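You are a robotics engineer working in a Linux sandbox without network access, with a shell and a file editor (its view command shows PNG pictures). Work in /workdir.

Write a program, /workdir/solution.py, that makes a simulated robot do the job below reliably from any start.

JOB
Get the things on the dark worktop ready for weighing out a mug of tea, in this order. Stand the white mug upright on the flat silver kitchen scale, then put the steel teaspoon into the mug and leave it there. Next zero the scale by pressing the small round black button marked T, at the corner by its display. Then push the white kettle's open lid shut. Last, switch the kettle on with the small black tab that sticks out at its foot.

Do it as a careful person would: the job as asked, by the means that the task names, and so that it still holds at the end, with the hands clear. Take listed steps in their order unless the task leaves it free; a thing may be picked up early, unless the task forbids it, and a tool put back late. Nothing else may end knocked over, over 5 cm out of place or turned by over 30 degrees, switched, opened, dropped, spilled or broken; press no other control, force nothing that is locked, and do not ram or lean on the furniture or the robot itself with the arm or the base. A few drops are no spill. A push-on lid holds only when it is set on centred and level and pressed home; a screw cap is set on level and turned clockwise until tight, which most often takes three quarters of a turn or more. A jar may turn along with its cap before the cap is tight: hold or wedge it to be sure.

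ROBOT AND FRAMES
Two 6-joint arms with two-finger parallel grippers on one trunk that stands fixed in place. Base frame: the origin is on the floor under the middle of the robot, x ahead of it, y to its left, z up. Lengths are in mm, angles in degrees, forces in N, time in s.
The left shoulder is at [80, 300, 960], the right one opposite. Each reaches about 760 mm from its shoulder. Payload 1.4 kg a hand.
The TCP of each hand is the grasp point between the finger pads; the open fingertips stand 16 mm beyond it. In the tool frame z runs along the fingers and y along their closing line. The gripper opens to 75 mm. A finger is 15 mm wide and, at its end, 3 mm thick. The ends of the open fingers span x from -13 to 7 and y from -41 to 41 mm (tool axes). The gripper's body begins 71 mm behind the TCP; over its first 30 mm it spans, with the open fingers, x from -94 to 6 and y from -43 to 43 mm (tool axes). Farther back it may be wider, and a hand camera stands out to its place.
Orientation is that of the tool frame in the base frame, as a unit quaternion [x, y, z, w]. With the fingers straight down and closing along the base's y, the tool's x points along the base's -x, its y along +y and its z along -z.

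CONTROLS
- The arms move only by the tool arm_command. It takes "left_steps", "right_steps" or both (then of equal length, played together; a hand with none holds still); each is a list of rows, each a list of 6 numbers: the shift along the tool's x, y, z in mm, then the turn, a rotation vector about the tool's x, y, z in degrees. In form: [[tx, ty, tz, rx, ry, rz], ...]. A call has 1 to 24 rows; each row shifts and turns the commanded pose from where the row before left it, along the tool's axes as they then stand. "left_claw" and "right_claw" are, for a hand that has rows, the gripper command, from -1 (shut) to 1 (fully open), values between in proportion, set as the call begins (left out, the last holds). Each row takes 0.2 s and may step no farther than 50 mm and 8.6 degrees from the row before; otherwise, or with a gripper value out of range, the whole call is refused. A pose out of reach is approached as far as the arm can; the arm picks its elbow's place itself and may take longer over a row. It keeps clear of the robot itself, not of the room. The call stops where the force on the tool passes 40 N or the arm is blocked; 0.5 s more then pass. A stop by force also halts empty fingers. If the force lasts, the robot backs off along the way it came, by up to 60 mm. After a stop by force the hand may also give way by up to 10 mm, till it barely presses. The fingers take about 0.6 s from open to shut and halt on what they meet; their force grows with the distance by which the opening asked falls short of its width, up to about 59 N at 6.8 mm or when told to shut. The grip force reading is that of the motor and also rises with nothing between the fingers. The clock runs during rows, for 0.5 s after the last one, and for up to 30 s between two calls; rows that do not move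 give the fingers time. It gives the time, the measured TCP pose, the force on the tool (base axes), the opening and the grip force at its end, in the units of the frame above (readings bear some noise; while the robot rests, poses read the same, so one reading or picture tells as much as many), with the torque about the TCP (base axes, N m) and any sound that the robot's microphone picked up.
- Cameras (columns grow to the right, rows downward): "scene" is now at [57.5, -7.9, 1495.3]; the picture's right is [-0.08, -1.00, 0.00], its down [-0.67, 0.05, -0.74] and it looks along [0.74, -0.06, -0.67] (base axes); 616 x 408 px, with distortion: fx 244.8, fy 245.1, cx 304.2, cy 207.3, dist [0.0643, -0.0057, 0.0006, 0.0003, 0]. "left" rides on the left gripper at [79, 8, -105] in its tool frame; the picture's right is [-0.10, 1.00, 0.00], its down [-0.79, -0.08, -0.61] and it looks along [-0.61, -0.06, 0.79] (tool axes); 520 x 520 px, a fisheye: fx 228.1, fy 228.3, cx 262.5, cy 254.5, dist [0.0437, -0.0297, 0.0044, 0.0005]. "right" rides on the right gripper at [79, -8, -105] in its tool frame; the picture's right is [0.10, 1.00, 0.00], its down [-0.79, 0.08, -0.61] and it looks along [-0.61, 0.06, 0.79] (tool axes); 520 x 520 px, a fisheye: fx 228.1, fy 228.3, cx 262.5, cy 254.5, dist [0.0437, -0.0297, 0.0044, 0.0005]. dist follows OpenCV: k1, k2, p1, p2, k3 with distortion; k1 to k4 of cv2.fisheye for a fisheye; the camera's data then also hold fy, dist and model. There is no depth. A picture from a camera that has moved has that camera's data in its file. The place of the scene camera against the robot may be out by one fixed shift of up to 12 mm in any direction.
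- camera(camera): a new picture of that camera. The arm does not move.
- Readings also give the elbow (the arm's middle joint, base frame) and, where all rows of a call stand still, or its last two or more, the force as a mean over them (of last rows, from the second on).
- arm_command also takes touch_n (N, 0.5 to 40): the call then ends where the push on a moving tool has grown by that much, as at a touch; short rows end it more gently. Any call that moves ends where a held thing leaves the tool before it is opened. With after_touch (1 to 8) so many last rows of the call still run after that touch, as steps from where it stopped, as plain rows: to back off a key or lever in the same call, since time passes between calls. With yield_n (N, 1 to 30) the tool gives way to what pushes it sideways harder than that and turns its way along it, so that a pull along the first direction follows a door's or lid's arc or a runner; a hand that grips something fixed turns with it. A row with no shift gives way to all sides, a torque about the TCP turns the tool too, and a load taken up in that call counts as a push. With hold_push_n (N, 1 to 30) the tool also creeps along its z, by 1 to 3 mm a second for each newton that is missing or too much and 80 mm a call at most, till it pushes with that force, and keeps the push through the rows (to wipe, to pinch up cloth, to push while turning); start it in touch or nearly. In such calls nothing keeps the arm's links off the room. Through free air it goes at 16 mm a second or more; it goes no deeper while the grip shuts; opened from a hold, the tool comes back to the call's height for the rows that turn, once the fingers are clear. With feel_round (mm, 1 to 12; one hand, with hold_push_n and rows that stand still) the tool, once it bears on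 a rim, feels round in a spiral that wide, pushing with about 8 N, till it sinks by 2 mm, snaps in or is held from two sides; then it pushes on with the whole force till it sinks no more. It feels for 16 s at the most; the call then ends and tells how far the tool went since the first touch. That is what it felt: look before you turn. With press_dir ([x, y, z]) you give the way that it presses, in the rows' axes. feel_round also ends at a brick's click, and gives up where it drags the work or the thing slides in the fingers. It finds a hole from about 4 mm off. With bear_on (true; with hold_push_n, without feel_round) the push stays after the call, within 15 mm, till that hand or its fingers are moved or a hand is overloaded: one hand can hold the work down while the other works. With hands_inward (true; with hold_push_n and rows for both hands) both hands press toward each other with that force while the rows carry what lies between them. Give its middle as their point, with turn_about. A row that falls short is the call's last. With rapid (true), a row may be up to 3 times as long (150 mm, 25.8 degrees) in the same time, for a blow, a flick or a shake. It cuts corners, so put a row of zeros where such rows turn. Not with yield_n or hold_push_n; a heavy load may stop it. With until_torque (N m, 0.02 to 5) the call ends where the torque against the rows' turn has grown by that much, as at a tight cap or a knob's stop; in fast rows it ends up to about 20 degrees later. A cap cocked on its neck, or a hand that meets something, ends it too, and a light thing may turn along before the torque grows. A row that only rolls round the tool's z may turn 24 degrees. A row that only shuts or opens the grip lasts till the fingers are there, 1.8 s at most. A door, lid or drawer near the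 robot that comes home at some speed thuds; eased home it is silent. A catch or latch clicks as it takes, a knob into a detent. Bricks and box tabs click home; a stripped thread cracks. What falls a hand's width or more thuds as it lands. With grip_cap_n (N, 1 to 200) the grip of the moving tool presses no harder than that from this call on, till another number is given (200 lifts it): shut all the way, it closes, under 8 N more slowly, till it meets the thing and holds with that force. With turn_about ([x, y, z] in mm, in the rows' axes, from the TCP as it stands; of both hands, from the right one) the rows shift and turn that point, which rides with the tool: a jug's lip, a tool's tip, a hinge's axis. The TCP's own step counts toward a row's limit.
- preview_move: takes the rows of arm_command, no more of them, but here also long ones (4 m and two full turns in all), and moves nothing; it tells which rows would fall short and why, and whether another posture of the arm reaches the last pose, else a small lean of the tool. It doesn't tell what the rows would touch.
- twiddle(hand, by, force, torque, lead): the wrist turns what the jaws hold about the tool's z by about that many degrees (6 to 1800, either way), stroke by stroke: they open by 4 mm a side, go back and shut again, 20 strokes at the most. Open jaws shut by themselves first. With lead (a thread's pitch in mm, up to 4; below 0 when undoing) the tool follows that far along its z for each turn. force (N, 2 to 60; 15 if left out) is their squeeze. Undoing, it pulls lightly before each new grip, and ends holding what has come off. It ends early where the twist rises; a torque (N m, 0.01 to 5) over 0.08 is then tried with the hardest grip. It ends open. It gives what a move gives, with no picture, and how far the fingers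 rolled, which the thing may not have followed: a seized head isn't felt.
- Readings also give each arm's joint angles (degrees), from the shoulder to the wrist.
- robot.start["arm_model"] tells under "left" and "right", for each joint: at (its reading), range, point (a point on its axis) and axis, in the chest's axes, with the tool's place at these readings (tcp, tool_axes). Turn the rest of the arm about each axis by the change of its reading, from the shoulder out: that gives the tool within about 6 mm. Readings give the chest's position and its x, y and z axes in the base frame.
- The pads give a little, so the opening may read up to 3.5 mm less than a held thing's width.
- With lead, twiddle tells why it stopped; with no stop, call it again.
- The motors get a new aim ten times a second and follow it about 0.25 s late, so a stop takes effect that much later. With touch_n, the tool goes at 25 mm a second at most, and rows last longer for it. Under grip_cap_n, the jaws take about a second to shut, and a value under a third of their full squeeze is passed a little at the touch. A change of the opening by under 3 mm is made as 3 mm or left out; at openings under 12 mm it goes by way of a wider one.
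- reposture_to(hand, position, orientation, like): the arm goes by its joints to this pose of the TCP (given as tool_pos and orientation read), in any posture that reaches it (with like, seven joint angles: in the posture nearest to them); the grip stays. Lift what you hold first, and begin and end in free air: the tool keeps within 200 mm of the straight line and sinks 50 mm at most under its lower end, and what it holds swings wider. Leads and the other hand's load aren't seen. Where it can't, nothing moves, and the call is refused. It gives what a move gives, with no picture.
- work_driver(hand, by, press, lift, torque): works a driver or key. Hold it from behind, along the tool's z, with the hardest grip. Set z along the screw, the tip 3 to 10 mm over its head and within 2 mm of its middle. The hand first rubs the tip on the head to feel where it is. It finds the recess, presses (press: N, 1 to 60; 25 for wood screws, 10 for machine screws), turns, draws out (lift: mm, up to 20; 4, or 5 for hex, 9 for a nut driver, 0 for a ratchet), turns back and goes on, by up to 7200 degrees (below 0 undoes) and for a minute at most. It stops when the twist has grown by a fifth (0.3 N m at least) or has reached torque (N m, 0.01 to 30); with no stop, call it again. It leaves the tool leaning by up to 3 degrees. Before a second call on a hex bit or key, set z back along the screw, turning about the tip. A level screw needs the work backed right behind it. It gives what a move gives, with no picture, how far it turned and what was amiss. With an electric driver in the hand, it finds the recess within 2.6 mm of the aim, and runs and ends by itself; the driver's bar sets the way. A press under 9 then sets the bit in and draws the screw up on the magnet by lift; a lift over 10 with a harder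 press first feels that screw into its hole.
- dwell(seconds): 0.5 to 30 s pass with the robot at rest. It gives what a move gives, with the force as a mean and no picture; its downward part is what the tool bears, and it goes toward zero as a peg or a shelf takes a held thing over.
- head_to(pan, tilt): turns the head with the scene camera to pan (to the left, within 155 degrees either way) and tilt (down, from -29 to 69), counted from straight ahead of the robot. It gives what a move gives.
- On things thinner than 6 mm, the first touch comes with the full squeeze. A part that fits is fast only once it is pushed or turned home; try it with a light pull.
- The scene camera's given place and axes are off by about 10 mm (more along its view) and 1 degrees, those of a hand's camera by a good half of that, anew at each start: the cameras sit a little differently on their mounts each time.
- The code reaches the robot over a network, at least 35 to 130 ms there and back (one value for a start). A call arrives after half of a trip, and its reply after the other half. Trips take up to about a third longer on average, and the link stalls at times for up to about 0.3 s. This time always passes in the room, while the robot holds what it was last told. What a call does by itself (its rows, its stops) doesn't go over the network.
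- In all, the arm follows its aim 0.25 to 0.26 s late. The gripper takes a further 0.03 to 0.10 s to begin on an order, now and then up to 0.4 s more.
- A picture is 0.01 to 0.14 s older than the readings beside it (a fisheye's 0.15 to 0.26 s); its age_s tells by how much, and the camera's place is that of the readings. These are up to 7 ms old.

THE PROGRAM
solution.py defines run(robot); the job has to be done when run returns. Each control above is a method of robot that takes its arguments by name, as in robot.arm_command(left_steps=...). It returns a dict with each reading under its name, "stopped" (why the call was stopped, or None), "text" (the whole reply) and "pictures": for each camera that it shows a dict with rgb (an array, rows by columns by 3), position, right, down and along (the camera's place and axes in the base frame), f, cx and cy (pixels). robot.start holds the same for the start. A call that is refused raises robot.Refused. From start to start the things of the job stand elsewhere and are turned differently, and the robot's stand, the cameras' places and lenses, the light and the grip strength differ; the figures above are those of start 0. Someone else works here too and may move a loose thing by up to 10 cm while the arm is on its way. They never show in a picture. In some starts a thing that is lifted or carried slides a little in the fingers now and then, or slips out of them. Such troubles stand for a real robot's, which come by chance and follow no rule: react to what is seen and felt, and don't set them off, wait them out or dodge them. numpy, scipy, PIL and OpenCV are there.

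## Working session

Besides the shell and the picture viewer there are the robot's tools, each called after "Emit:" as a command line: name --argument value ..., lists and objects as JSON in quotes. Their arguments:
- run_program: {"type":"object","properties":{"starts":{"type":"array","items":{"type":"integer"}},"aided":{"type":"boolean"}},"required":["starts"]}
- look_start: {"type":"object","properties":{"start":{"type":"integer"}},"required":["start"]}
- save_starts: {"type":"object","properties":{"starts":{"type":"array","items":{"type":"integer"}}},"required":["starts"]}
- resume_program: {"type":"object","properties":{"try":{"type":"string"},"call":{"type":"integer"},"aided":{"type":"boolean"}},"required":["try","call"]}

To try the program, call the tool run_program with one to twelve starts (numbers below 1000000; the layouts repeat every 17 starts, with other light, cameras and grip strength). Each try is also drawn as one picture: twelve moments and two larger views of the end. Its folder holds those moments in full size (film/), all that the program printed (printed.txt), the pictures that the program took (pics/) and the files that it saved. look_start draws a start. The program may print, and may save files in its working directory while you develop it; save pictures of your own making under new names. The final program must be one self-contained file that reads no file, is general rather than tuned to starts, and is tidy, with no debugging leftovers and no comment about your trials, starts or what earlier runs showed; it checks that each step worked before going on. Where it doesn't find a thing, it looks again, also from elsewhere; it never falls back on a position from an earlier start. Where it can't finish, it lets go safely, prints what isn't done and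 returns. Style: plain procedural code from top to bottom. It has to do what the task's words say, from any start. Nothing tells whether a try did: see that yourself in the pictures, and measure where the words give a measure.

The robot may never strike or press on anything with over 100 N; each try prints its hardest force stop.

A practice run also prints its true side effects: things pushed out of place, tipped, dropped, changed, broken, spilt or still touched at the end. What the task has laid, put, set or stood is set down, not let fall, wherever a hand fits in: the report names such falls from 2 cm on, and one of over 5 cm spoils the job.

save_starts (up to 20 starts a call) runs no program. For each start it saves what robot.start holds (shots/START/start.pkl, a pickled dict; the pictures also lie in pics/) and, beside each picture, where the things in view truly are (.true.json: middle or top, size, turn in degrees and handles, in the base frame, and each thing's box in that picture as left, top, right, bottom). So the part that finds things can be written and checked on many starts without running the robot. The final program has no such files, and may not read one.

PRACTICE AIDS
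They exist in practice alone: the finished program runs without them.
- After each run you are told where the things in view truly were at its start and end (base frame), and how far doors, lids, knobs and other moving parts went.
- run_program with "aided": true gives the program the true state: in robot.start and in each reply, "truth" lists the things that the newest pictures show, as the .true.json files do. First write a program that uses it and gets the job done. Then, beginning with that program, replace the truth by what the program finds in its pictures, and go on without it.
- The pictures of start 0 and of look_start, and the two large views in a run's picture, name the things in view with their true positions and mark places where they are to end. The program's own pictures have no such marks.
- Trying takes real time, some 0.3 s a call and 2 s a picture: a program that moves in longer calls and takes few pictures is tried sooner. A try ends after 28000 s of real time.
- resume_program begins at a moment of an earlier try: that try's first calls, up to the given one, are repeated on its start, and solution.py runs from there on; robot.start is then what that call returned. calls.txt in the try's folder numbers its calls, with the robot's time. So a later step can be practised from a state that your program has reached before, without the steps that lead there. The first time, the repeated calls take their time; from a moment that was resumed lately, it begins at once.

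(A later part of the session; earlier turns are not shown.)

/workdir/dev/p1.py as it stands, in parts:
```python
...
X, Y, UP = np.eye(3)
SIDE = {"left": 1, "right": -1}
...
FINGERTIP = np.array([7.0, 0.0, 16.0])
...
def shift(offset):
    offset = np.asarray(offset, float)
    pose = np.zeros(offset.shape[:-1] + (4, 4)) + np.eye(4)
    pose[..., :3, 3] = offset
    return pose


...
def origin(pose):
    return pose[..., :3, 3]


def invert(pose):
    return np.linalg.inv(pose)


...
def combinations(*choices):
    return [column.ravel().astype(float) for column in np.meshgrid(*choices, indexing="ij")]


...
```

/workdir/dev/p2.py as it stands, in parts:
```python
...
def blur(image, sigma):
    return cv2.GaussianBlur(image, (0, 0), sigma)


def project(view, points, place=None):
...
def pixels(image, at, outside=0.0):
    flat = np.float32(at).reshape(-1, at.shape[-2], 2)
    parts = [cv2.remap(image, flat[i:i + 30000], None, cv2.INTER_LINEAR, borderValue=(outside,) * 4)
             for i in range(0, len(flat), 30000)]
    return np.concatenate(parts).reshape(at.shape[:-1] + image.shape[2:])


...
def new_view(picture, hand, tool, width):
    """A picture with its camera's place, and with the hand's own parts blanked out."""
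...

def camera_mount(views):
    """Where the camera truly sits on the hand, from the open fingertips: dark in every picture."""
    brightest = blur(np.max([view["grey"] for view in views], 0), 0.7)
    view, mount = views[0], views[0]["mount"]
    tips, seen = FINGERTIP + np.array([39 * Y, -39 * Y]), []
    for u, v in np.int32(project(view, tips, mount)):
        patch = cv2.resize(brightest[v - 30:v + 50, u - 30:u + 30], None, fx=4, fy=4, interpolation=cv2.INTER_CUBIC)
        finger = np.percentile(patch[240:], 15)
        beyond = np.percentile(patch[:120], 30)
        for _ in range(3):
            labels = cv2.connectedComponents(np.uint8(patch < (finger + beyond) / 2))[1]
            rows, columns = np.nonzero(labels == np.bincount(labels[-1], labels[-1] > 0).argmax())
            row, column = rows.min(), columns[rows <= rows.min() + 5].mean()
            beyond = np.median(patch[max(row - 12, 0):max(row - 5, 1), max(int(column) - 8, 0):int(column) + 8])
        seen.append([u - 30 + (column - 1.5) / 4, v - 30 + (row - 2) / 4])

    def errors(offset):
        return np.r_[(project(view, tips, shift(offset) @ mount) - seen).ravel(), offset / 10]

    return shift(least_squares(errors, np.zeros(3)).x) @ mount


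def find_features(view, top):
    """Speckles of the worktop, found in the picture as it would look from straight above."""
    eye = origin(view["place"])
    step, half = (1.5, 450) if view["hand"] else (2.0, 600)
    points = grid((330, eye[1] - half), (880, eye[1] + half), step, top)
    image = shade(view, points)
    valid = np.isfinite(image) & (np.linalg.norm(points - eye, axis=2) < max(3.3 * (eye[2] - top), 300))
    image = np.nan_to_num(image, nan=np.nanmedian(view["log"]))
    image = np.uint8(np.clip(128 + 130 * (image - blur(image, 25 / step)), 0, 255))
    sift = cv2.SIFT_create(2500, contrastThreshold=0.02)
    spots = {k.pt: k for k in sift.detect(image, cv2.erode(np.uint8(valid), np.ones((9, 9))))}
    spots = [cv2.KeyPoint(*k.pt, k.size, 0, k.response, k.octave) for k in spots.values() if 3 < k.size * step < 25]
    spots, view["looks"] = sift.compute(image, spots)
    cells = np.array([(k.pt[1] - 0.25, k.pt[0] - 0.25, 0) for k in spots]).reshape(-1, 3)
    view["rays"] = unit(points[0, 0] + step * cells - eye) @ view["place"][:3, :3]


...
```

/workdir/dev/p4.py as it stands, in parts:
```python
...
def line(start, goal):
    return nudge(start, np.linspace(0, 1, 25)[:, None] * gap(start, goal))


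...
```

Emit:
run_program --starts '[35,36,37,39,40,41,42,43,44,45]' --aided true

```text
start 35: the program ran to its end; ended at 88 s after 43 calls; force stops 0; side effects: none; picture: runs/008_start35/film.png
truly, at the start (base frame, mm): mug middle [525.0, -400.0, 957.0], turned 43.0 degrees; kitchen scale pan top [637.0, 92.0, 928.0], turned 180.0 degrees; teaspoon middle [562.0, -214.0, 917.0], turned -52.0 degrees; tea mug top [512.0, -412.0, 917.0], turned 43.0 degrees; kitchen scale tare button middle [582.0, 196.0, 929.0], slid to -0.0 (shut 0.0, open 2.0); kettle lid middle [763.0, -255.0, 1182.0], turned to 82.0 degrees (shut 0.0, open 82.0); kettle switch middle [665.0, -257.0, 948.0], turned to 0.0 degrees (shut 0.0, open 14.0); kitchen scale middle [637.0, 110.0, 919.0], turned 180.0 degrees
truly, at the end (base frame, mm): mug middle [624.0, -393.0, 957.0], turned 42.0 degrees; kitchen scale pan top [637.0, 92.0, 928.0], turned 180.0 degrees; teaspoon middle [562.0, -214.0, 917.0], turned -52.0 degrees; tea mug top [611.0, -405.0, 917.0], turned 42.0 degrees; kitchen scale tare button middle [582.0, 196.0, 929.0], slid to -0.0 (shut 0.0, open 2.0); kettle lid middle [763.0, -255.0, 1182.0], turned to 82.0 degrees (shut 0.0, open 82.0); kettle switch middle [665.0, -257.0, 948.0], turned to 0.0 degrees (shut 0.0, open 14.0)
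truly, parts that move: kitchen scale tare button slides from 0 (shut) to 2 (open) mm: -0 at the start, -0 to -0 on the way, -0 at the end; kettle lid turns from 0 (shut) to 82 (open) degrees: 82 at the start, 82 to 82 on the way, 82 at the end; kettle switch turns from 0 (shut) to 14 (open) degrees: 0 at the start, 0 to 0 on the way, 0 at the end; top sink counter drawer slides from 0 (shut) to 475 (open) mm: 0 at the start, 0 to 0 on the way, 0 at the end; dial turns from 0 (shut) to 355 (open) degrees: 0 at the start, 0 to 0 on the way, 0 at the end; second sink counter drawer slides from 0 (shut) to 475 (open) mm: 0 at the start, 0 to 0 on the way, 0 at the end
True top 907.2 19s kettle ([-6.0, 15.0], -2) mug ([0.0, 9.0], 1) scale ([-12.0, 13.0], 1)

start 36: the program ran to its end; ended at 86 s after 43 calls; force stops 0; side effects: none; picture: runs/008_start36/film.png
truly, at the start (base frame, mm): mug middle [513.0, -378.0, 957.0], turned 23.0 degrees; kitchen scale pan top [587.0, 42.0, 928.0], turned 180.0 degrees; teaspoon middle [553.0, -229.0, 917.0], turned 98.0 degrees; tea mug top [497.0, -385.0, 917.0], turned 23.0 degrees; kitchen scale tare button middle [532.0, 146.0, 929.0], slid to -0.0 (shut 0.0, open 2.0); kettle lid middle [713.0, -305.0, 1182.0], turned to 82.0 degrees (shut 0.0, open 82.0); kettle switch middle [615.0, -307.0, 948.0], turned to 0.0 degrees (shut 0.0, open 14.0); kitchen scale middle [587.0, 60.0, 919.0], turned 180.0 degrees
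truly, at the end (base frame, mm): mug middle [489.0, -285.0, 957.0], turned 27.0 degrees; kitchen scale pan top [587.0, 42.0, 928.0], turned 180.0 degrees; teaspoon middle [553.0, -229.0, 917.0], turned 98.0 degrees; tea mug top [473.0, -293.0, 917.0], turned 27.0 degrees; kitchen scale tare button middle [532.0, 146.0, 929.0], slid to -0.0 (shut 0.0, open 2.0); kettle lid middle [713.0, -305.0, 1182.0], turned to 82.0 degrees (shut 0.0, open 82.0); kettle switch middle [615.0, -307.0, 948.0], turned to 0.0 degrees (shut 0.0, open 14.0); dial middle [700.0, -480.0, 958.0], turned to 0.0 degrees (shut 0.0, open 355.0); kitchen timer middle [700.0, -480.0, 927.0], turned -90.0 degrees
truly, parts that move: kitchen scale tare button slides from 0 (shut) to 2 (open) mm: -0 at the start, -0 to -0 on the way, -0 at the end; kettle lid turns from 0 (shut) to 82 (open) degrees: 82 at the start, 82 to 82 on the way, 82 at the end; kettle switch turns from 0 (shut) to 14 (open) degrees: 0 at the start, 0 to 0 on the way, 0 at the end; dial turns from 0 (shut) to 355 (open) degrees: 0 at the start, 0 to 0 on the way, 0 at the end; top sink counter drawer slides from 0 (shut) to 475 (open) mm: 0 at the start, 0 to 0 on the way, 0 at the end; second sink counter drawer slides from 0 (shut) to 475 (open) mm: 0 at the start, 0 to 0 on the way, 0 at the end
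True top 906.4 10s kettle ([16.0, 4.0], -4) mug ([18.0, 0.0], 5) scale ([14.0, 5.0], 0)

start 37: the program ran to its end; ended at 92 s after 46 calls; force stops 0; side effects: none; picture: runs/008_start37/film.png
truly, at the start (base frame, mm): mug middle [551.0, -305.0, 957.0], turned -143.0 degrees; kitchen scale pan top [637.0, 192.0, 928.0], turned 180.0 degrees; teaspoon middle [568.0, -94.0, 917.0], turned -173.0 degrees; tea mug top [565.0, -294.0, 917.0], turned -143.0 degrees; kitchen scale tare button middle [582.0, 296.0, 929.0], slid to -0.0 (shut 0.0, open 2.0); kettle lid middle [763.0, -155.0, 1182.0], turned to 82.0 degrees (shut 0.0, open 82.0); kettle switch middle [665.0, -157.0, 948.0], turned to 0.0 degrees (shut 0.0, open 14.0); kitchen scale middle [637.0, 210.0, 919.0], turned 180.0 degrees
truly, at the end (base frame, mm): mug middle [551.0, -305.0, 957.0], turned -143.0 degrees; kitchen scale pan top [637.0, 192.0, 928.0], turned 180.0 degrees; teaspoon middle [568.0, -94.0, 917.0], turned -173.0 degrees; tea mug top [565.0, -294.0, 917.0], turned -143.0 degrees; kitchen scale tare button middle [582.0, 296.0, 929.0], slid to -0.0 (shut 0.0, open 2.0); kettle lid middle [763.0, -155.0, 1182.0], turned to 82.0 degrees (shut 0.0, open 82.0); kettle switch middle [665.0, -157.0, 948.0], turned to 0.0 degrees (shut 0.0, open 14.0); kitchen scale middle [637.0, 210.0, 919.0], turned 180.0 degrees
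truly, parts that move: kitchen scale tare button slides from 0 (shut) to 2 (open) mm: -0 at the start, -0 to -0 on the way, -0 at the end; kettle lid turns from 0 (shut) to 82 (open) degrees: 82 at the start, 82 to 82 on the way, 82 at the end; kettle switch turns from 0 (shut) to 14 (open) degrees: 0 at the start, 0 to 0 on the way, 0 at the end; top sink counter drawer slides from 0 (shut) to 475 (open) mm: 0 at the start, 0 to 0 on the way, 0 at the end; dial turns from 0 (shut) to 355 (open) degrees: 0 at the start, 0 to 0 on the way, 0 at the end; second sink counter drawer slides from 0 (shut) to 475 (open) mm: 0 at the start, 0 to 0 on the way, 0 at the end
True top 907.1 26s kettle ([-4.0, -3.0], -2) mug ([-6.0, -4.0], 3) scale ([-4.0, -1.0], 0)

start 39: the program ran to its end; ended at 93 s after 46 calls; force stops 0; side effects: none; picture: runs/008_start39/film.png
truly, at the start (base frame, mm): mug middle [532.0, -211.0, 957.0], turned 65.0 degrees; kitchen scale pan top [637.0, 192.0, 928.0], turned 180.0 degrees; teaspoon middle [565.0, -27.0, 917.0], turned -19.0 degrees; kitchen scale tare button middle [582.0, 296.0, 929.0], slid to -0.0 (shut 0.0, open 2.0); kettle lid middle [763.0, -155.0, 1182.0], turned to 82.0 degrees (shut 0.0, open 82.0); kettle switch middle [665.0, -157.0, 948.0], turned to 0.0 degrees (shut 0.0, open 14.0); kitchen scale middle [637.0, 210.0, 919.0], turned 180.0 degrees; kitchen timer middle [750.0, -330.0, 927.0], turned -90.0 degrees; dial middle [750.0, -330.0, 958.0], turned to 0.0 degrees (shut 0.0, open 355.0)
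truly, at the end (base frame, mm): mug middle [532.0, -211.0, 957.0], turned 65.0 degrees; kitchen scale pan top [637.0, 192.0, 928.0], turned 180.0 degrees; teaspoon middle [565.0, -27.0, 917.0], turned -19.0 degrees; tea mug top [524.0, -227.0, 917.0], turned 65.0 degrees; kitchen scale tare button middle [582.0, 296.0, 929.0], slid to -0.0 (shut 0.0, open 2.0); kettle lid middle [763.0, -155.0, 1182.0], turned to 82.0 degrees (shut 0.0, open 82.0); kettle switch middle [665.0, -157.0, 948.0], turned to 0.0 degrees (shut 0.0, open 14.0)
truly, parts that move: kitchen scale tare button slides from 0 (shut) to 2 (open) mm: -0 at the start, -0 to -0 on the way, -0 at the end; kettle lid turns from 0 (shut) to 82 (open) degrees: 82 at the start, 82 to 82 on the way, 82 at the end; kettle switch turns from 0 (shut) to 14 (open) degrees: 0 at the start, 0 to 0 on the way, 0 at the end; dial turns from 0 (shut) to 355 (open) degrees: 0 at the start, 0 to 0 on the way, 0 at the end; top sink counter drawer slides from 0 (shut) to 475 (open) mm: 0 at the start, 0 to 0 on the way, 0 at the end; second sink counter drawer slides from 0 (shut) to 475 (open) mm: 0 at the start, 0 to 0 on the way, 0 at the end
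True top 909.6 22s kettle ([-4.0, -5.0], -2) mug ([-3.0, -2.0], 3) scale ([-0.0, -5.0], -1)

start 40: the program ran to its end; ended at 91 s after 46 calls; force stops 0; side effects: none; picture: runs/008_start40/film.png
truly, at the start (base frame, mm): mug middle [559.0, -175.0, 957.0], turned -50.0 degrees; kitchen scale pan top [637.0, 192.0, 928.0], turned 180.0 degrees; teaspoon middle [579.0, 12.0, 917.0], turned -18.0 degrees; tea mug top [547.0, -161.0, 917.0], turned -50.0 degrees; kitchen scale tare button middle [582.0, 296.0, 929.0], slid to -0.0 (shut 0.0, open 2.0); kettle lid middle [763.0, -155.0, 1182.0], turned to 82.0 degrees (shut 0.0, open 82.0); kettle switch middle [665.0, -157.0, 948.0], turned to 0.0 degrees (shut 0.0, open 14.0); kitchen scale middle [637.0, 210.0, 919.0], turned 180.0 degrees; kitchen timer middle [750.0, -330.0, 927.0], turned -90.0 degrees; dial middle [750.0, -330.0, 958.0], turned to 0.0 degrees (shut 0.0, open 355.0); top sink counter drawer middle [719.0, -89.0, 787.0], slid to 0.0 (shut 0.0, open 475.0); kettle base middle [762.0, -102.0, 921.0], turned -90.0 degrees; kettle middle [762.0, -133.0, 1024.0], turned -90.0 degrees
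truly, at the end (base frame, mm): mug middle [559.0, -175.0, 957.0], turned -50.0 degrees; kitchen scale pan top [637.0, 192.0, 928.0], turned 180.0 degrees; teaspoon middle [579.0, 12.0, 917.0], turned -18.0 degrees; tea mug top [547.0, -161.0, 917.0], turned -50.0 degrees; kitchen scale tare button middle [582.0, 296.0, 929.0], slid to -0.0 (shut 0.0, open 2.0); kettle lid middle [763.0, -155.0, 1182.0], turned to 82.0 degrees (shut 0.0, open 82.0); kettle switch middle [665.0, -157.0, 948.0], turned to 0.0 degrees (shut 0.0, open 14.0)
truly, parts that move: kitchen scale tare button slides from 0 (shut) to 2 (open) mm: -0 at the start, -0 to -0 on the way, -0 at the end; kettle lid turns from 0 (shut) to 82 (open) degrees: 82 at the start, 82 to 82 on the way, 82 at the end; kettle switch turns from 0 (shut) to 14 (open) degrees: 0 at the start, 0 to 0 on the way, 0 at the end; dial turns from 0 (shut) to 355 (open) degrees: 0 at the start, 0 to 0 on the way, 0 at the end; top sink counter drawer slides from 0 (shut) to 475 (open) mm: 0 at the start, 0 to 0 on the way, 0 at the end; second sink counter drawer slides from 0 (shut) to 475 (open) mm: 0 at the start, 0 to 0 on the way, 0 at the end
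True top 905.7 25s kettle ([2.0, -15.0], -2) mug ([1.0, -11.0], -2) scale ([9.0, -12.0], -1)

start 41: the program ran to its end; ended at 96 s after 47 calls; force stops 0; side effects: none; picture: runs/008_start41/film.png
truly, at the start (base frame, mm): mug middle [575.0, -159.0, 957.0], turned 68.0 degrees; kitchen scale pan top [637.0, 192.0, 928.0], turned 180.0 degrees; teaspoon middle [592.0, 14.0, 917.0], turned 103.0 degrees; tea mug top [568.0, -176.0, 917.0], turned 68.0 degrees; kitchen scale tare button middle [582.0, 296.0, 929.0], slid to -0.0 (shut 0.0, open 2.0); kettle lid middle [763.0, -155.0, 1182.0], turned to 82.0 degrees (shut 0.0, open 82.0); kettle switch middle [665.0, -157.0, 948.0], turned to 0.0 degrees (shut 0.0, open 14.0); kitchen scale middle [637.0, 210.0, 919.0], turned 180.0 degrees; kitchen timer middle [750.0, -330.0, 927.0], turned -90.0 degrees; dial middle [750.0, -330.0, 958.0], turned to 0.0 degrees (shut 0.0, open 355.0); top sink counter drawer middle [719.0, -89.0, 787.0], slid to 0.0 (shut 0.0, open 475.0); kettle base middle [762.0, -102.0, 921.0], turned -90.0 degrees; kettle middle [762.0, -133.0, 1024.0], turned -90.0 degrees
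truly, at the end (base frame, mm): mug middle [575.0, -159.0, 957.0], turned 68.0 degrees; kitchen scale pan top [637.0, 192.0, 928.0], turned 180.0 degrees; teaspoon middle [592.0, 14.0, 917.0], turned 103.0 degrees; tea mug top [568.0, -176.0, 917.0], turned 68.0 degrees; kitchen scale tare button middle [582.0, 296.0, 929.0], slid to -0.0 (shut 0.0, open 2.0); kettle lid middle [763.0, -155.0, 1182.0], turned to 82.0 degrees (shut 0.0, open 82.0); kettle switch middle [665.0, -157.0, 948.0], turned to 0.0 degrees (shut 0.0, open 14.0)
truly, parts that move: kitchen scale tare button slides from 0 (shut) to 2 (open) mm: -0 at the start, -0 to -0 on the way, -0 at the end; kettle lid turns from 0 (shut) to 82 (open) degrees: 82 at the start, 82 to 82 on the way, 82 at the end; kettle switch turns from 0 (shut) to 14 (open) degrees: 0 at the start, 0 to 0 on the way, 0 at the end; dial turns from 0 (shut) to 355 (open) degrees: 0 at the start, 0 to 0 on the way, 0 at the end; top sink counter drawer slides from 0 (shut) to 475 (open) mm: 0 at the start, 0 to 0 on the way, 0 at the end; second sink counter drawer slides from 0 (shut) to 475 (open) mm: 0 at the start, 0 to 0 on the way, 0 at the end
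True top 903.3 21s kettle ([6.0, -14.0], -4) mug ([3.0, -11.0], 0) scale ([10.0, -8.0], -1)

start 42: the program ran to its end; ended at 91 s after 46 calls; force stops 0; side effects: none; picture: runs/008_start42/film.png
truly, at the start (base frame, mm): mug middle [496.0, -447.0, 957.0], turned 62.0 degrees; kitchen scale pan top [587.0, 42.0, 928.0], turned 180.0 degrees; teaspoon middle [490.0, -211.0, 917.0], turned -48.0 degrees; tea mug top [488.0, -463.0, 917.0], turned 62.0 degrees; kitchen scale tare button middle [532.0, 146.0, 929.0], slid to -0.0 (shut 0.0, open 2.0); kettle lid middle [713.0, -305.0, 1182.0], turned to 82.0 degrees (shut 0.0, open 82.0); kettle switch middle [615.0, -307.0, 948.0], turned to 0.0 degrees (shut 0.0, open 14.0); kitchen scale middle [587.0, 60.0, 919.0], turned 180.0 degrees
truly, at the end (base frame, mm): mug middle [496.0, -447.0, 957.0], turned 62.0 degrees; kitchen scale pan top [587.0, 42.0, 928.0], turned 180.0 degrees; teaspoon middle [490.0, -211.0, 917.0], turned -48.0 degrees; tea mug top [488.0, -463.0, 917.0], turned 62.0 degrees; kitchen scale tare button middle [532.0, 146.0, 929.0], slid to -0.0 (shut 0.0, open 2.0); kettle lid middle [713.0, -305.0, 1182.0], turned to 82.0 degrees (shut 0.0, open 82.0); kettle switch middle [615.0, -307.0, 948.0], turned to 0.0 degrees (shut 0.0, open 14.0); dial middle [700.0, -480.0, 958.0], turned to 0.0 degrees (shut 0.0, open 355.0); kitchen timer middle [700.0, -480.0, 927.0], turned -90.0 degrees
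truly, parts that move: kitchen scale tare button slides from 0 (shut) to 2 (open) mm: -0 at the start, -0 to -0 on the way, -0 at the end; kettle lid turns from 0 (shut) to 82 (open) degrees: 82 at the start, 82 to 82 on the way, 82 at the end; kettle switch turns from 0 (shut) to 14 (open) degrees: 0 at the start, 0 to 0 on the way, 0 at the end; dial turns from 0 (shut) to 355 (open) degrees: 0 at the start, 0 to 0 on the way, 0 at the end; top sink counter drawer slides from 0 (shut) to 475 (open) mm: 0 at the start, 0 to 0 on the way, 0 at the end; second sink counter drawer slides from 0 (shut) to 475 (open) mm: 0 at the start, 0 to 0 on the way, 0 at the end
True top 910.3 22s kettle ([1.0, 6.0], 6) mug ([4.0, 5.0], 2) scale ([-1.0, 3.0], 0)

start 43: the program ran to its end; ended at 88 s after 46 calls; force stops 0; side effects: none; picture: runs/008_start43/film.png
truly, at the start (base frame, mm): mug middle [529.0, -482.0, 957.0], turned -138.0 degrees; kitchen scale pan top [587.0, 42.0, 928.0], turned 180.0 degrees; teaspoon middle [469.0, -233.0, 917.0], turned 66.0 degrees; tea mug top [542.0, -470.0, 917.0], turned -138.0 degrees; kitchen scale tare button middle [532.0, 146.0, 929.0], slid to -0.0 (shut 0.0, open 2.0); kettle lid middle [713.0, -305.0, 1182.0], turned to 82.0 degrees (shut 0.0, open 82.0); kettle switch middle [615.0, -307.0, 948.0], turned to 0.0 degrees (shut 0.0, open 14.0); kitchen scale middle [587.0, 60.0, 919.0], turned 180.0 degrees
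truly, at the end (base frame, mm): mug middle [529.0, -482.0, 957.0], turned -138.0 degrees; kitchen scale pan top [587.0, 42.0, 928.0], turned 180.0 degrees; teaspoon middle [465.0, -325.0, 917.0], turned 63.0 degrees; tea mug top [542.0, -470.0, 917.0], turned -138.0 degrees; kitchen scale tare button middle [532.0, 146.0, 929.0], slid to -0.0 (shut 0.0, open 2.0); kettle lid middle [713.0, -305.0, 1182.0], turned to 82.0 degrees (shut 0.0, open 82.0); kettle switch middle [615.0, -307.0, 948.0], turned to 0.0 degrees (shut 0.0, open 14.0); dial middle [700.0, -480.0, 958.0], turned to 0.0 degrees (shut 0.0, open 355.0); kitchen timer middle [700.0, -480.0, 927.0], turned -90.0 degrees
truly, parts that move: kitchen scale tare button slides from 0 (shut) to 2 (open) mm: -0 at the start, -0 to -0 on the way, -0 at the end; kettle lid turns from 0 (shut) to 82 (open) degrees: 82 at the start, 82 to 82 on the way, 82 at the end; kettle switch turns from 0 (shut) to 14 (open) degrees: 0 at the start, 0 to 0 on the way, 0 at the end; dial turns from 0 (shut) to 355 (open) degrees: 0 at the start, 0 to 0 on the way, 0 at the end; top sink counter drawer slides from 0 (shut) to 475 (open) mm: 0 at the start, 0 to 0 on the way, 0 at the end; second sink counter drawer slides from 0 (shut) to 475 (open) mm: 0 at the start, 0 to 0 on the way, 0 at the end
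True top 907.9 10s kettle ([8.0, 2.0], 2) mug ([8.0, 0.0], 6) scale ([8.0, 3.0], 0)

start 44: the program ran to its end; ended at 91 s after 46 calls; force stops 0; side effects: none; picture: runs/008_start44/film.png
truly, at the start (base frame, mm): mug middle [544.0, -368.0, 957.0], turned -53.0 degrees; kitchen scale pan top [587.0, 42.0, 928.0], turned 180.0 degrees; teaspoon middle [529.0, -112.0, 917.0], turned -18.0 degrees; tea mug top [533.0, -354.0, 917.0], turned -53.0 degrees; kitchen scale tare button middle [532.0, 146.0, 929.0], slid to -0.0 (shut 0.0, open 2.0); kettle lid middle [713.0, -305.0, 1182.0], turned to 82.0 degrees (shut 0.0, open 82.0); kettle switch middle [615.0, -307.0, 948.0], turned to 0.0 degrees (shut 0.0, open 14.0); kitchen scale middle [587.0, 60.0, 919.0], turned 180.0 degrees
truly, at the end (base frame, mm): mug middle [524.0, -454.0, 957.0], turned -51.0 degrees; kitchen scale pan top [587.0, 42.0, 928.0], turned 180.0 degrees; teaspoon middle [529.0, -112.0, 917.0], turned -18.0 degrees; tea mug top [513.0, -440.0, 917.0], turned -51.0 degrees; kitchen scale tare button middle [532.0, 146.0, 929.0], slid to -0.0 (shut 0.0, open 2.0); kettle lid middle [713.0, -305.0, 1182.0], turned to 82.0 degrees (shut 0.0, open 82.0); kettle switch middle [615.0, -307.0, 948.0], turned to 0.0 degrees (shut 0.0, open 14.0); dial middle [700.0, -480.0, 958.0], turned to 0.0 degrees (shut 0.0, open 355.0); kitchen timer middle [700.0, -480.0, 927.0], turned -90.0 degrees
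truly, parts that move: kitchen scale tare button slides from 0 (shut) to 2 (open) mm: -0 at the start, -0 to -0 on the way, -0 at the end; kettle lid turns from 0 (shut) to 82 (open) degrees: 82 at the start, 82 to 82 on the way, 82 at the end; kettle switch turns from 0 (shut) to 14 (open) degrees: 0 at the start, 0 to 0 on the way, 0 at the end; dial turns from 0 (shut) to 355 (open) degrees: 0 at the start, 0 to 0 on the way, 0 at the end; top sink counter drawer slides from 0 (shut) to 475 (open) mm: 0 at the start, 0 to 0 on the way, 0 at the end; second sink counter drawer slides from 0 (shut) to 475 (open) mm: 0 at the start, 0 to 0 on the way, 0 at the end; tap spout turns from 0 (shut) to 60 (open) degrees: 0 at the start, 0 to 0 on the way, 0 at the end; tap lever turns from 0 (shut) to 40 (open) degrees: 0 at the start, 0 to 0 on the way, 0 at the end
True top 910.2 24s kettle ([-12.0, -4.0], -4) mug ([-12.0, -5.0], -3) scale ([-8.0, -4.0], 0)

start 45: the program ran to its end; ended at 89 s after 43 calls; force stops 0; side effects: none; picture: runs/008_start45/film.png
truly, at the start (base frame, mm): mug middle [506.0, -484.0, 957.0], turned -6.0 degrees; kitchen scale pan top [587.0, 42.0, 928.0], turned 180.0 degrees; teaspoon middle [499.0, -253.0, 917.0], turned -72.0 degrees; kitchen scale tare button middle [532.0, 146.0, 929.0], slid to -0.0 (shut 0.0, open 2.0); kettle lid middle [713.0, -305.0, 1182.0], turned to 82.0 degrees (shut 0.0, open 82.0); kettle switch middle [615.0, -307.0, 948.0], turned to 0.0 degrees (shut 0.0, open 14.0); kitchen scale middle [587.0, 60.0, 919.0], turned 180.0 degrees
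truly, at the end (base frame, mm): mug middle [506.0, -484.0, 957.0], turned -6.0 degrees; kitchen scale pan top [587.0, 42.0, 928.0], turned 180.0 degrees; teaspoon middle [499.0, -253.0, 917.0], turned -72.0 degrees; tea mug top [488.0, -482.0, 917.0], turned -6.0 degrees; kitchen scale tare button middle [532.0, 146.0, 929.0], slid to -0.0 (shut 0.0, open 2.0); kettle lid middle [713.0, -305.0, 1182.0], turned to 82.0 degrees (shut 0.0, open 82.0); kettle switch middle [615.0, -307.0, 948.0], turned to 0.0 degrees (shut 0.0, open 14.0); dial middle [700.0, -480.0, 958.0], turned to 0.0 degrees (shut 0.0, open 355.0); kitchen timer middle [700.0, -480.0, 927.0], turned -90.0 degrees
truly, parts that move: kitchen scale tare button slides from 0 (shut) to 2 (open) mm: -0 at the start, -0 to -0 on the way, -0 at the end; kettle lid turns from 0 (shut) to 82 (open) degrees: 82 at the start, 82 to 82 on the way, 82 at the end; kettle switch turns from 0 (shut) to 14 (open) degrees: 0 at the start, 0 to 0 on the way, 0 at the end; dial turns from 0 (shut) to 355 (open) degrees: 0 at the start, 0 to 0 on the way, 0 at the end; top sink counter drawer slides from 0 (shut) to 475 (open) mm: 0 at the start, 0 to 0 on the way, 0 at the end; second sink counter drawer slides from 0 (shut) to 475 (open) mm: 0 at the start, 0 to 0 on the way, 0 at the end
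True top 907.8 24s kettle ([14.0, 16.0], 8) mug ([20.0, 7.0], -74) scale ([5.0, 16.0], 2)
```

```bash
cd /workdir; cat > dev/load.py <<'E'
import pickle,glob,time,warnings,sys
for f in sorted(glob.glob('dev/p[1-9].py')): exec(open(f).read())
np.set_printoptions(precision=1,suppress=True,linewidth=220)
def revive(v):
    n=new_view(v,v['hand'],v['given']@invert(v['mount']) if v['hand'] else None,v.get('width',75)); n.update(v); return n
def load(run):
    job,V,T=pickle.load(open(f'{run}/data.pkl','rb'))
    return job,[revive(v) for v in V],T
RUNS=sorted(glob.glob('runs/00[78]_*'),key=lambda r:int(r.split('start')[1]))
def tile(ims,cols,name='v/a.png'):
    ims=list(ims)
    while len(ims)%cols: ims.append(ims[0]*0)
    cv2.imwrite(name,np.vstack([np.hstack(ims[i:i+cols]) for i in range(0,len(ims),cols)]))
def show(v,pts=None,txt=''):
    rgb=np.float32(v['rgb']); im=rgb if pts is None else pixels(rgb,project(v,pts))
    im=(np.clip(im/np.percentile(rgb,98),0,1)**.7*255).astype(np.uint8)[::-1,::-1,::-1].copy()
    cv2.putText(im,txt,(2,12),0,.45,(0,255,255)); return im
E
cat > dev/t.py <<'E'
exec(open('dev/load.py').read())
for r in RUNS:
    job,V,T=pickle.load(open(f'{r}/data.pkl','rb'))
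    print(r[-2:],job.bias['left'],job.bias['right'],[origin(job.mount[h])-[79,8*SIDE[h],-105] for h in SIDE])
    print('    ',' '.join(f"{v['hand'][0]}{v['tag'][0]} {np.round(v['drift']).astype(int)}" for v in V[7:]).replace('  ',' ').replace('[ ','['))
    print('      miss',' '.join(f"{np.round(v['miss']).astype(int)}" for v in V[7:] if 'miss' in v).replace('  ',' ').replace('[ ','['))
E
python3 dev/t.py
```

```text
34 [ 1.   0.5 -1.1 -1.4  0.2  1.7] [ 0.8 -0.8  0.5 -5.3  1.3 -0.3] [array([-2.1, -3.2,  7.5]), array([ 3.3,  1.8, -8.4])]
     rh [-2 -1 -1 0 0 0] rl [-2 -1 -2 0 0 0] rm [-1 2 0 0 0 0] lh [0 1 -3 1 0 0] ll [0 3 -4 1 0 0]
      miss [4 2 -2 0 0 0] [-5 -2 -6 -1 1 0] [2 -2 -6 0 0 0] [-1 3 8 0 -1 0]
35 [1.6 0.9 0.4 5.3 0.6 0.1] [ 0.8 -0.3  0.2  1.   0.9 -2.4] [array([  3. ,   3.7, -10. ]), array([ 5.9,  0.2, -8.5])]
     rh [0 0 -1 0 0 0] rl [0 -1 -1 0 0 0] rm [-2 2 0 0 0 0] ll [5 4 -3 1 0 0]
      miss [3 2 -5 0 1 0] [-3 -1 -3 0 1 0] [0 -3 -1 0 1 0]
36 [ 0.4  0.3 -0.2 -1.4  1.7 -2. ] [ 0.7 -0.3 -0.1 -2.9 -0.8 -4.7] [array([ 3.8, -0.5, -1.6]), array([-6.3, -0.7, 13. ])]
     rh [0 1 -1 0 0 0] rl [0 3 -1 0 0 0] rm [0 2 0 0 0 0] ll [1 0 -7 1 0 0]
      miss [5 1 -5 0 0 0] [-12 -2 -15  0  4  0] [2 -1 -5 0 0 0]
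37 [ 0.5  0.5  0.   1.8 -0.8 -0.5] [ 0.3 -0.   0.1  1.3 -1.8 -1.9] [array([-0.8, -3.1, -2.9]), array([ 1.3, -3.4, -3.6])]
     rh [0 -1 -1 0 0 0] rl [0 0 -1 0 0 0] rm [-2 2 -1 0 0 0] lh [0 0 -4 0 0 0] ll [-1 -2 -5 1 0 0]
      miss [0 2 -3 0 1 0] [-3 -5 -6 -1 1 0] [2 -4 -1 0 0 0] [2 6 -6 0 0 -1]
38 [-0.8 -0.6  0.4 -1.8  1.8 -3.4] [-0.7  0.5 -0.7 -0.2  1.4 -2.8] [array([ 6.4,  7.2, -8.4]), array([ 6.8, -0.1,  1.2])]
     rh [-1 -2 -1 -1 0 0] rl [-1 0 0 -1 0 1] rm [-2 0 -1 -1 0 0] lh [-2 1 -2 0 0 0] ll [-3 2 -3 0 0 0]
      miss [4 2 -5 0 0 -1] [-3 -8 -5 -1 1 1] [4 -1 -2 -1 0 0] [-4 0 -6 0 0 0]
39 [-0.3 -0.1 -0.1  0.3  0.8 -3.7] [-0.4 -0.1  0.   1.1 -0.4 -0.4] [array([-2.6, -2.7, 13.1]), array([2.3, 8.6, 0.1])]
     rh [0 -2 -2 -1 0 0] rl [-1 0 -2 -1 0 0] rm [-1 1 0 0 0 0] lh [-2 0 -2 0 0 0] ll [-3 -2 -2 0 0 0]
      miss [3 4 -3 1 1 0] [-1 -6 -4 -1 0 0] [6 -2 -4 0 0 0] [-6 6 -7 1 1 0]
40 [-0.8 -0.   0.5 -2.4 -0.8  1.9] [-0.7  0.7 -0.6  1.4 -0.7 -3.5] [array([  3. ,   2.1, -11.4]), array([4.4, 6.6, 2.3])]
     rh [1 -2 -2 -1 0 0] rl [0 -1 -1 -1 0 0] rm [-2 1 -2 -1 0 0] lh [0 1 -2 0 0 0] ll [1 1 -2 1 0 0]
      miss [3 2 -3 0 1 0] [-1 -7 -6 -1 0 1] [2 -4 -7 0 1 0] [1 5 -5 1 0 0]
41 [-0.8  0.3  0.  -1.7  0.4  1. ] [-0.2  0.5  0.   1.2 -3.  -2.5] [array([ 2.6, -7. , -2.1]), array([-1.7,  2.2, -5.9])]
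     rh [2 1 -3 0 0 0] rl [3 1 -4 0 0 0] rm [0 2 -3 0 0 0] lh [1 -1 -2 0 0 0] ll [1 -2 -2 0 0 0]
      miss [1 4 -5 0 1 0] [1 -2 -8 -1 1 0] [2 -5 -8 0 1 0] [-1 3 -5 1 1 1]
42 [ 0.7  0.1 -0.3  1.5 -0.4 -1.5] [ 0.2 -0.5  0.3 -0.6  0.1  1.8] [array([-1. ,  1.2,  7. ]), array([ 2.2, -2.4, -6.8])]
     rh [0 0 0 0 0 0] rl [1 -1 1 0 0 0] rm [0 3 0 0 0 0] lh [0 2 -6 1 0 0] ll [-2 1 -5 1 0 0]
      miss [-1 0 -4 0 1 0] [1 3 -4 0 0 1] [2 -2 -5 0 1 0] [2 5 -6 1 0 0]
43 [-0.  -0.  -0.6 -0.9  0.9  2.7] [ 0.1 -0.5  0.1 -0.8  0.2 -1.7] [array([-2.8, -2.4,  0.6]), array([-7.1,  2.5,  4.7])]
     rh [1 1 1 0 0 0] rl [2 0 1 0 0 0] rm [0 4 -3 0 0 0] lh [0 -1 -6 1 0 0] ll [-1 -1 -6 1 0 0]
      miss [1 0 -3 0 1 0] [1 -1 -2 0 0 0] [0 -1 -4 0 0 0] [0  0 -11  1  0  1]
44 [-0.6 -0.5  0.1  1.8  1.8 -4.5] [-0.7 -0.  -0.   3.3  1.  -2.6] [array([ 4.2, -0.3,  2.6]), array([ 6.7,  2.2, -5.9])]
     rh [0 -1 -1 0 0 0] rl [2 -1 -1 -1 0 0] rm [-1 2 0 0 0 1] lh [-3 -2 -2 0 0 0] ll [-5 -2 -2 0 0 0]
      miss [3 5 -2 0 0 0] [-2 -2 -3 -1 1 0] [0 -4 -3 0 0 0] [-2 1 -6 0 1 0]
45 [ 1.9  0.9 -1.6  3.4  1.1 -2.1] [ 1.8 -3.   0.6  0.9 -0.5 -0.3] [array([-4.7,  1.7, 14.7]), array([-7.8, -4.1, 16.7])]
     rh [1 9 -1 0 0 0] rl [3 -12  0  0  0  0] rm [-3 8 -6 0 0 0] ll [1 1 -8 1 0 0]
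      miss [3 2 -1 0 1 0] [0 7 -5 1 0 1] [-3 -3 -4 0 1 0]
```

```bash
cd /workdir; cat > dev/t.py <<'E'
exec(open('dev/load.py').read())
ims=[]
for r in RUNS:
    job,V,T=load(r)
    for h in SIDE:
        K=[v for v in V if v['hand']==h and v['tag']=='survey']
        b=np.max([v['grey'] for v in K],0)
        m2=camera_mount([v for v in V if v['hand']==h]); print(r[-2:],h[0],origin(m2)-origin(job.mount[h]),end=' ')
        for s in (1,-1):
            u,v=project(K[0],FINGERTIP+39*s*Y,job.mount[h]); k=6
            M=np.array([[k,0,-(u-12)*k],[0,k,-(v-10)*k]])
            im=cv2.warpAffine(b,M,(144,150),flags=cv2.INTER_CUBIC); im=np.uint8(np.clip(im/np.percentile(im,98),0,1)**.7*255); im=cv2.cvtColor(im,cv2.COLOR_GRAY2BGR)
            cv2.circle(im,(72,60),2,(0,0,255),-1); cv2.putText(im,r[-2:]+h[0],(2,12),0,.45,(0,0,255)); ims.append(im)
tile(ims,12)
E
python3 dev/t.py
```

```text
34 l [ 0.1 -0.  -0.2] 34 r [-0.1 -0.   0.1] 35 l [-0. -0.  0.] 35 r [-0. -0.  0.] 36 l [-0.2 -0.1  0.3] 36 r [ 0.6  0.2 -0.8] 37 l [-0.1  0.  -0.1] 37 r [-0.  0.  0.] 38 l [-0.4  0.   0.3] 38 r [ 0.   0.  -0.2] 39 l [ 0.3  0.1 -0.3] 39 r [-0.3 -0.1  0.7] 40 l [-0.   0.   0.7] 40 r [-0.1 -0.  -0.1] 41 l [ 0. -0. -0.] 41 r [ 0.  -0.  -0.1] 42 l [ 0. -0. -0.] 42 r [ 0.1 -0.   0.1] 43 l [ 0.3 -0.1 -0.1] 43 r [ 0.5  0.2 -0.7] 44 l [ 0.2  0.  -0.1] 44 r [ 0.1  0.  -0.1] 45 l [ 1.1  0.8 -1.9] 45 r [ 13.6   5.6 -19. ] 
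```

View /workdir/v/a.png

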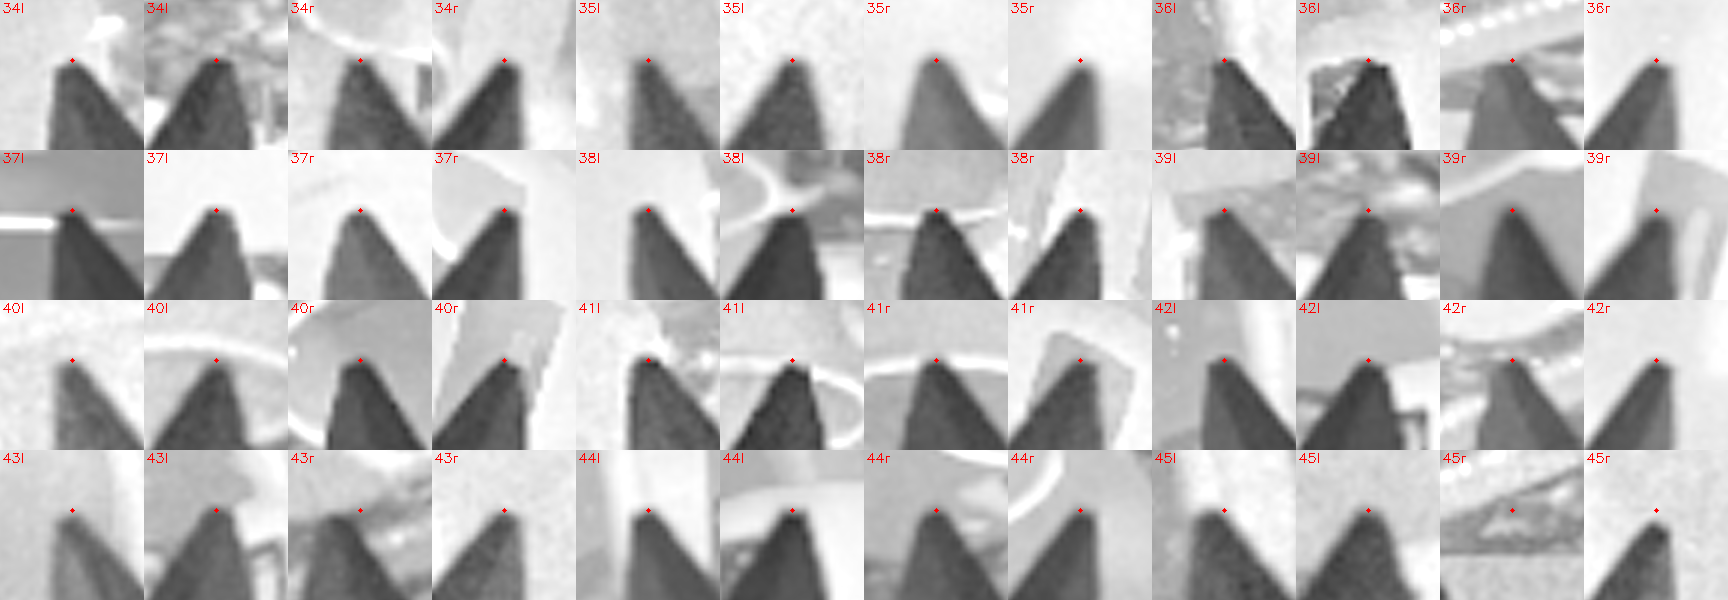

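```bash
cd /workdir; cat > dev/t.py <<'E'
exec(open('dev/load.py').read())
A,B=[],[]
z,a=np.meshgrid(np.arange(-70,30,0.2),np.arange(20,90,0.2)); PA=np.dstack([0*z+7,a,z])
z,a=np.meshgrid(np.arange(-70,30,0.2),np.arange(-55,15,0.2)); PB=np.dstack([a,0*z+37.5,z])
for r in RUNS:
    job,V,T=load(r)
    for h in SIDE:
        K=[v for v in V if v['hand']==h]; m=camera_mount(K)
        b=np.log(np.max([v['grey'] for v in K],0)+4)
        for s in (1,-1):
            A.append(pixels(b,project(K[0],PA*[1,s,1],m))); B.append(pixels(b,project(K[0],PB*[1,s,1],m)))
ims=[]
for L,lo in ((A,20),(B,-55)):
    im=np.mean(L,0); im=np.uint8(255*(im-im.min())/np.ptp(im)); im=cv2.resize(cv2.cvtColor(im,cv2.COLOR_GRAY2BGR),None,fx=1.6,fy=1.6)
    for k in range(-70,30,10): x=int((k+70)*8); cv2.line(im,(x,0),(x,600),(0,160,0)); cv2.putText(im,str(k),(x+2,12),0,.4,(0,0,255))
    for k in range(-50,90,10): y=int((k-lo)*8); cv2.line(im,(0,y),(800,y),(0,160,0)); cv2.putText(im,str(k),(2,y-2),0,.4,(0,0,255))
    ims.append(im)
tile(ims,2)
E
python3 dev/t.py
```

```text
(no output)
```

View /workdir/v/a.png

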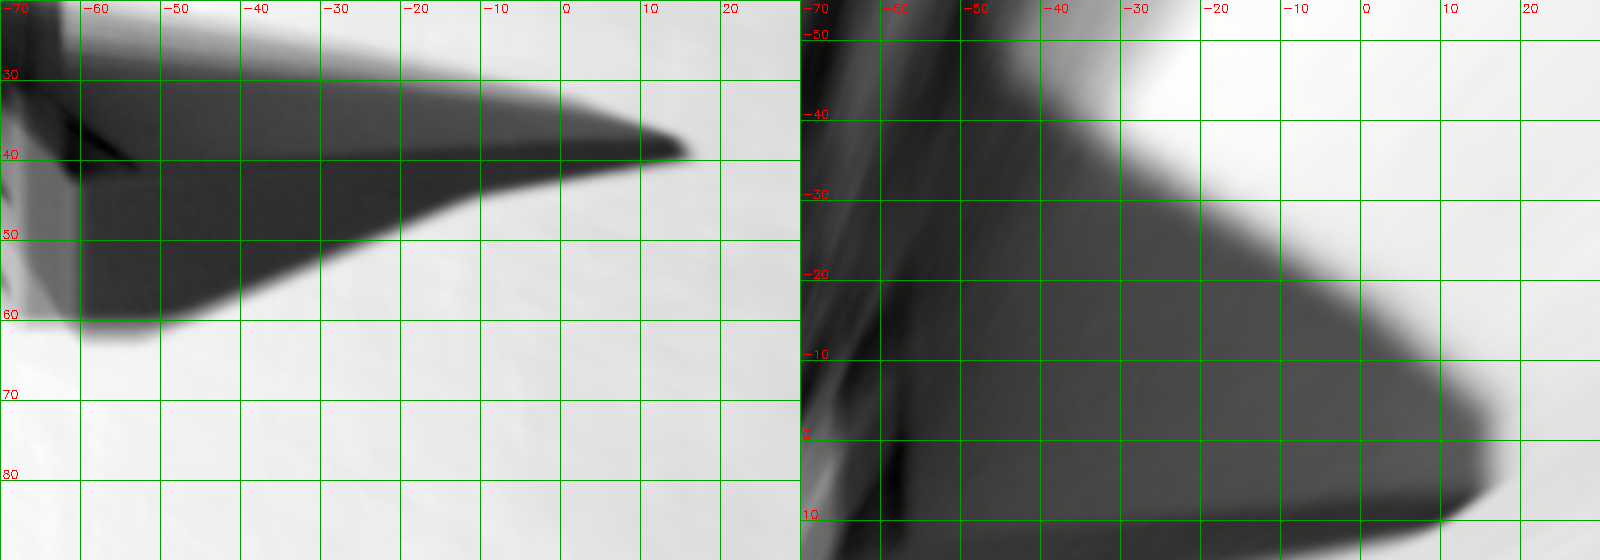

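```bash
cd /workdir; python3 - <<'E'
s=open('dev/p2.py').read()
a=s.index('def camera_mount'); b=s.index('def find_features')
s=s[:a]+'''def camera_mount(views):
    """Where the camera truly sits on the hand, from the outline of the open fingers."""
    brightest = blur(np.log(np.max([view["grey"] for view in views], 0) + 4), 0.6)
    z, end = np.linspace(14, -24, 16), np.linspace(37.5, 39.5, 6)
    outer = np.column_stack([0 * z + 7, np.interp(z, [-48, -11, 16], [60, 44.5, 40]), z])
    inner = np.column_stack([np.interp(z, [-35, 0, 16], [-38.5, -16, -4]), 0 * z + 37.5, z])
    points = np.vstack([outer, inner, np.column_stack([0 * end + 7, end, 0 * end + 15.7])])
    outward = np.repeat([Y, -Y, 1.5 * UP], [16, 16, 6], 0)
    points, outward = (np.vstack([part, part * [1, -1, 1]]) for part in (points, outward))
    view, offset = views[0], np.zeros(3)
    for count, step, reach in ((12, 2.0, 2.0), (5, 0.8, 1.2), (5, 0.25, 1.0)):
        offsets = offset + step * np.column_stack(combinations(*[np.arange(-count, count + 1)] * 3))
        outside, inside = (pixels(brightest, project(view, points + side * outward - offsets[:, None], view["mount"]))
                           for side in (reach, -reach))
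        offset = offsets[np.minimum(outside - inside, 1).mean(1).argmax()]
    return shift(offset) @ view["mount"]


'''+s[b:]
open('dev/p2.py','w').write(s)
E
cat > dev/t.py <<'E'
exec(open('dev/load.py').read())
for r in RUNS:
    job,V,T=load(r)
    for h in SIDE:
        K=[v for v in V if v['hand']==h and v['tag']=='survey']
        m=camera_mount(K); m2=camera_mount([v for v in V if v['hand']==h]); print(r[-2:],h[0],origin(m)-origin(K[0]['mount']),'vs old',origin(m)-origin(job.mount[h]),'vs all',origin(m2)-origin(m),end='   ')
    print()
E
time python3 dev/t.py
```

```text
34 l [-3.  -2.2  7.9] vs old [-0.2  0.4  0.4] vs all [-0.1  0.   0.3]   34 r [ 2.2  0.8 -9. ] vs old [ 0.2 -0.1 -0.5] vs all [0. 0. 0.]   
35 l [  3.5   3.8 -10.5] vs old [ 0.3  0.1 -0.2] vs all [-0.   0.   0.2]   35 r [  6.5   0.  -10. ] vs old [ 0.5 -0.3 -0.7] vs all [-0.2 -0.2  0.5]   
36 l [ 4.  -0.2 -2.5] vs old [ 0.6 -0.6 -1. ] vs all [ 0.2  0.  -0.2]   36 r [-7.1 -1.4 12. ] vs old [ 0.6  0.1 -0.8] vs all [ 0.   0.  -0.2]   
37 l [-1.2 -2.8 -3.8] vs old [ 0.2  0.3 -0.6] vs all [-0.2  0.   0.5]   37 r [ 2.  -4.2 -5. ] vs old [ 0.2  0.1 -0.3] vs all [0.  0.  0.2]   
38 l [ 5.8  7.2 -8.5] vs old [-0.2 -0.2  0.2] vs all [ 0.2  0.  -0.3]   38 r [ 6.2 -2.   0. ] vs old [ 0.1 -0.2 -0.6] vs all [ 0.2 -0.2  0.1]   
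39 l [-2.5 -2.8 11.9] vs old [ 0.3 -0.  -0.6] vs all [0.  0.  0.2]   39 r [ 3.   7.8 -0.5] vs old [ 0.2 -0.3  0.3] vs all [0.  0.  0.1]   
40 l [  3.    2.2 -11.3] vs old [ 0.3 -0.1  0.4] vs all [0.  0.  0.2]   40 r [4.5 7.  1.7] vs old [-0.  -0.3 -0.1] vs all [-0.  0.  0.]   
41 l [ 2.5 -7.5 -2.8] vs old [ 0.1 -0.4 -0.2] vs all [0. 0. 0.]   41 r [ -5.    2.  -10.1] vs old [ 0.1 -0.3 -0.2] vs all [0. 0. 0.]   
42 l [-0.8  1.4  6.8] vs old [-0.  -0.1 -0. ] vs all [ 0.2  0.  -0.2]   42 r [ 2.8 -2.2 -8.2] vs old [ 0.3 -0.1 -0.4] vs all [ 0.   0.  -0.2]   
43 l [-2.5 -2.  -0.9] vs old [ 0.4  0.3 -0.9] vs all [0.  0.  0.7]   43 r [-4.   4.2 -0.2] vs old [ 2.8  1.1 -4.3] vs all [0.  0.  0.2]   
44 l [ 3.8 -0.5  2.8] vs old [-0.3  0.1  0.2] vs all [0.  0.  0.4]   44 r [ 7.3  1.2 -7.3] vs old [ 0.3 -0.3 -0.4] vs all [ 0.2  0.  -0.4]   
45 l [-3.8  2.2 13. ] vs old [ 0.9  0.6 -1.4] vs all [0. 0. 0.]   45 r [ 6.5  1.8 -4.1] vs old [ 13.9   5.2 -20.1] vs all [0.2 0.  0. ]   
real	0m13.683s
user	0m12.531s
sys	0m1.838s
```

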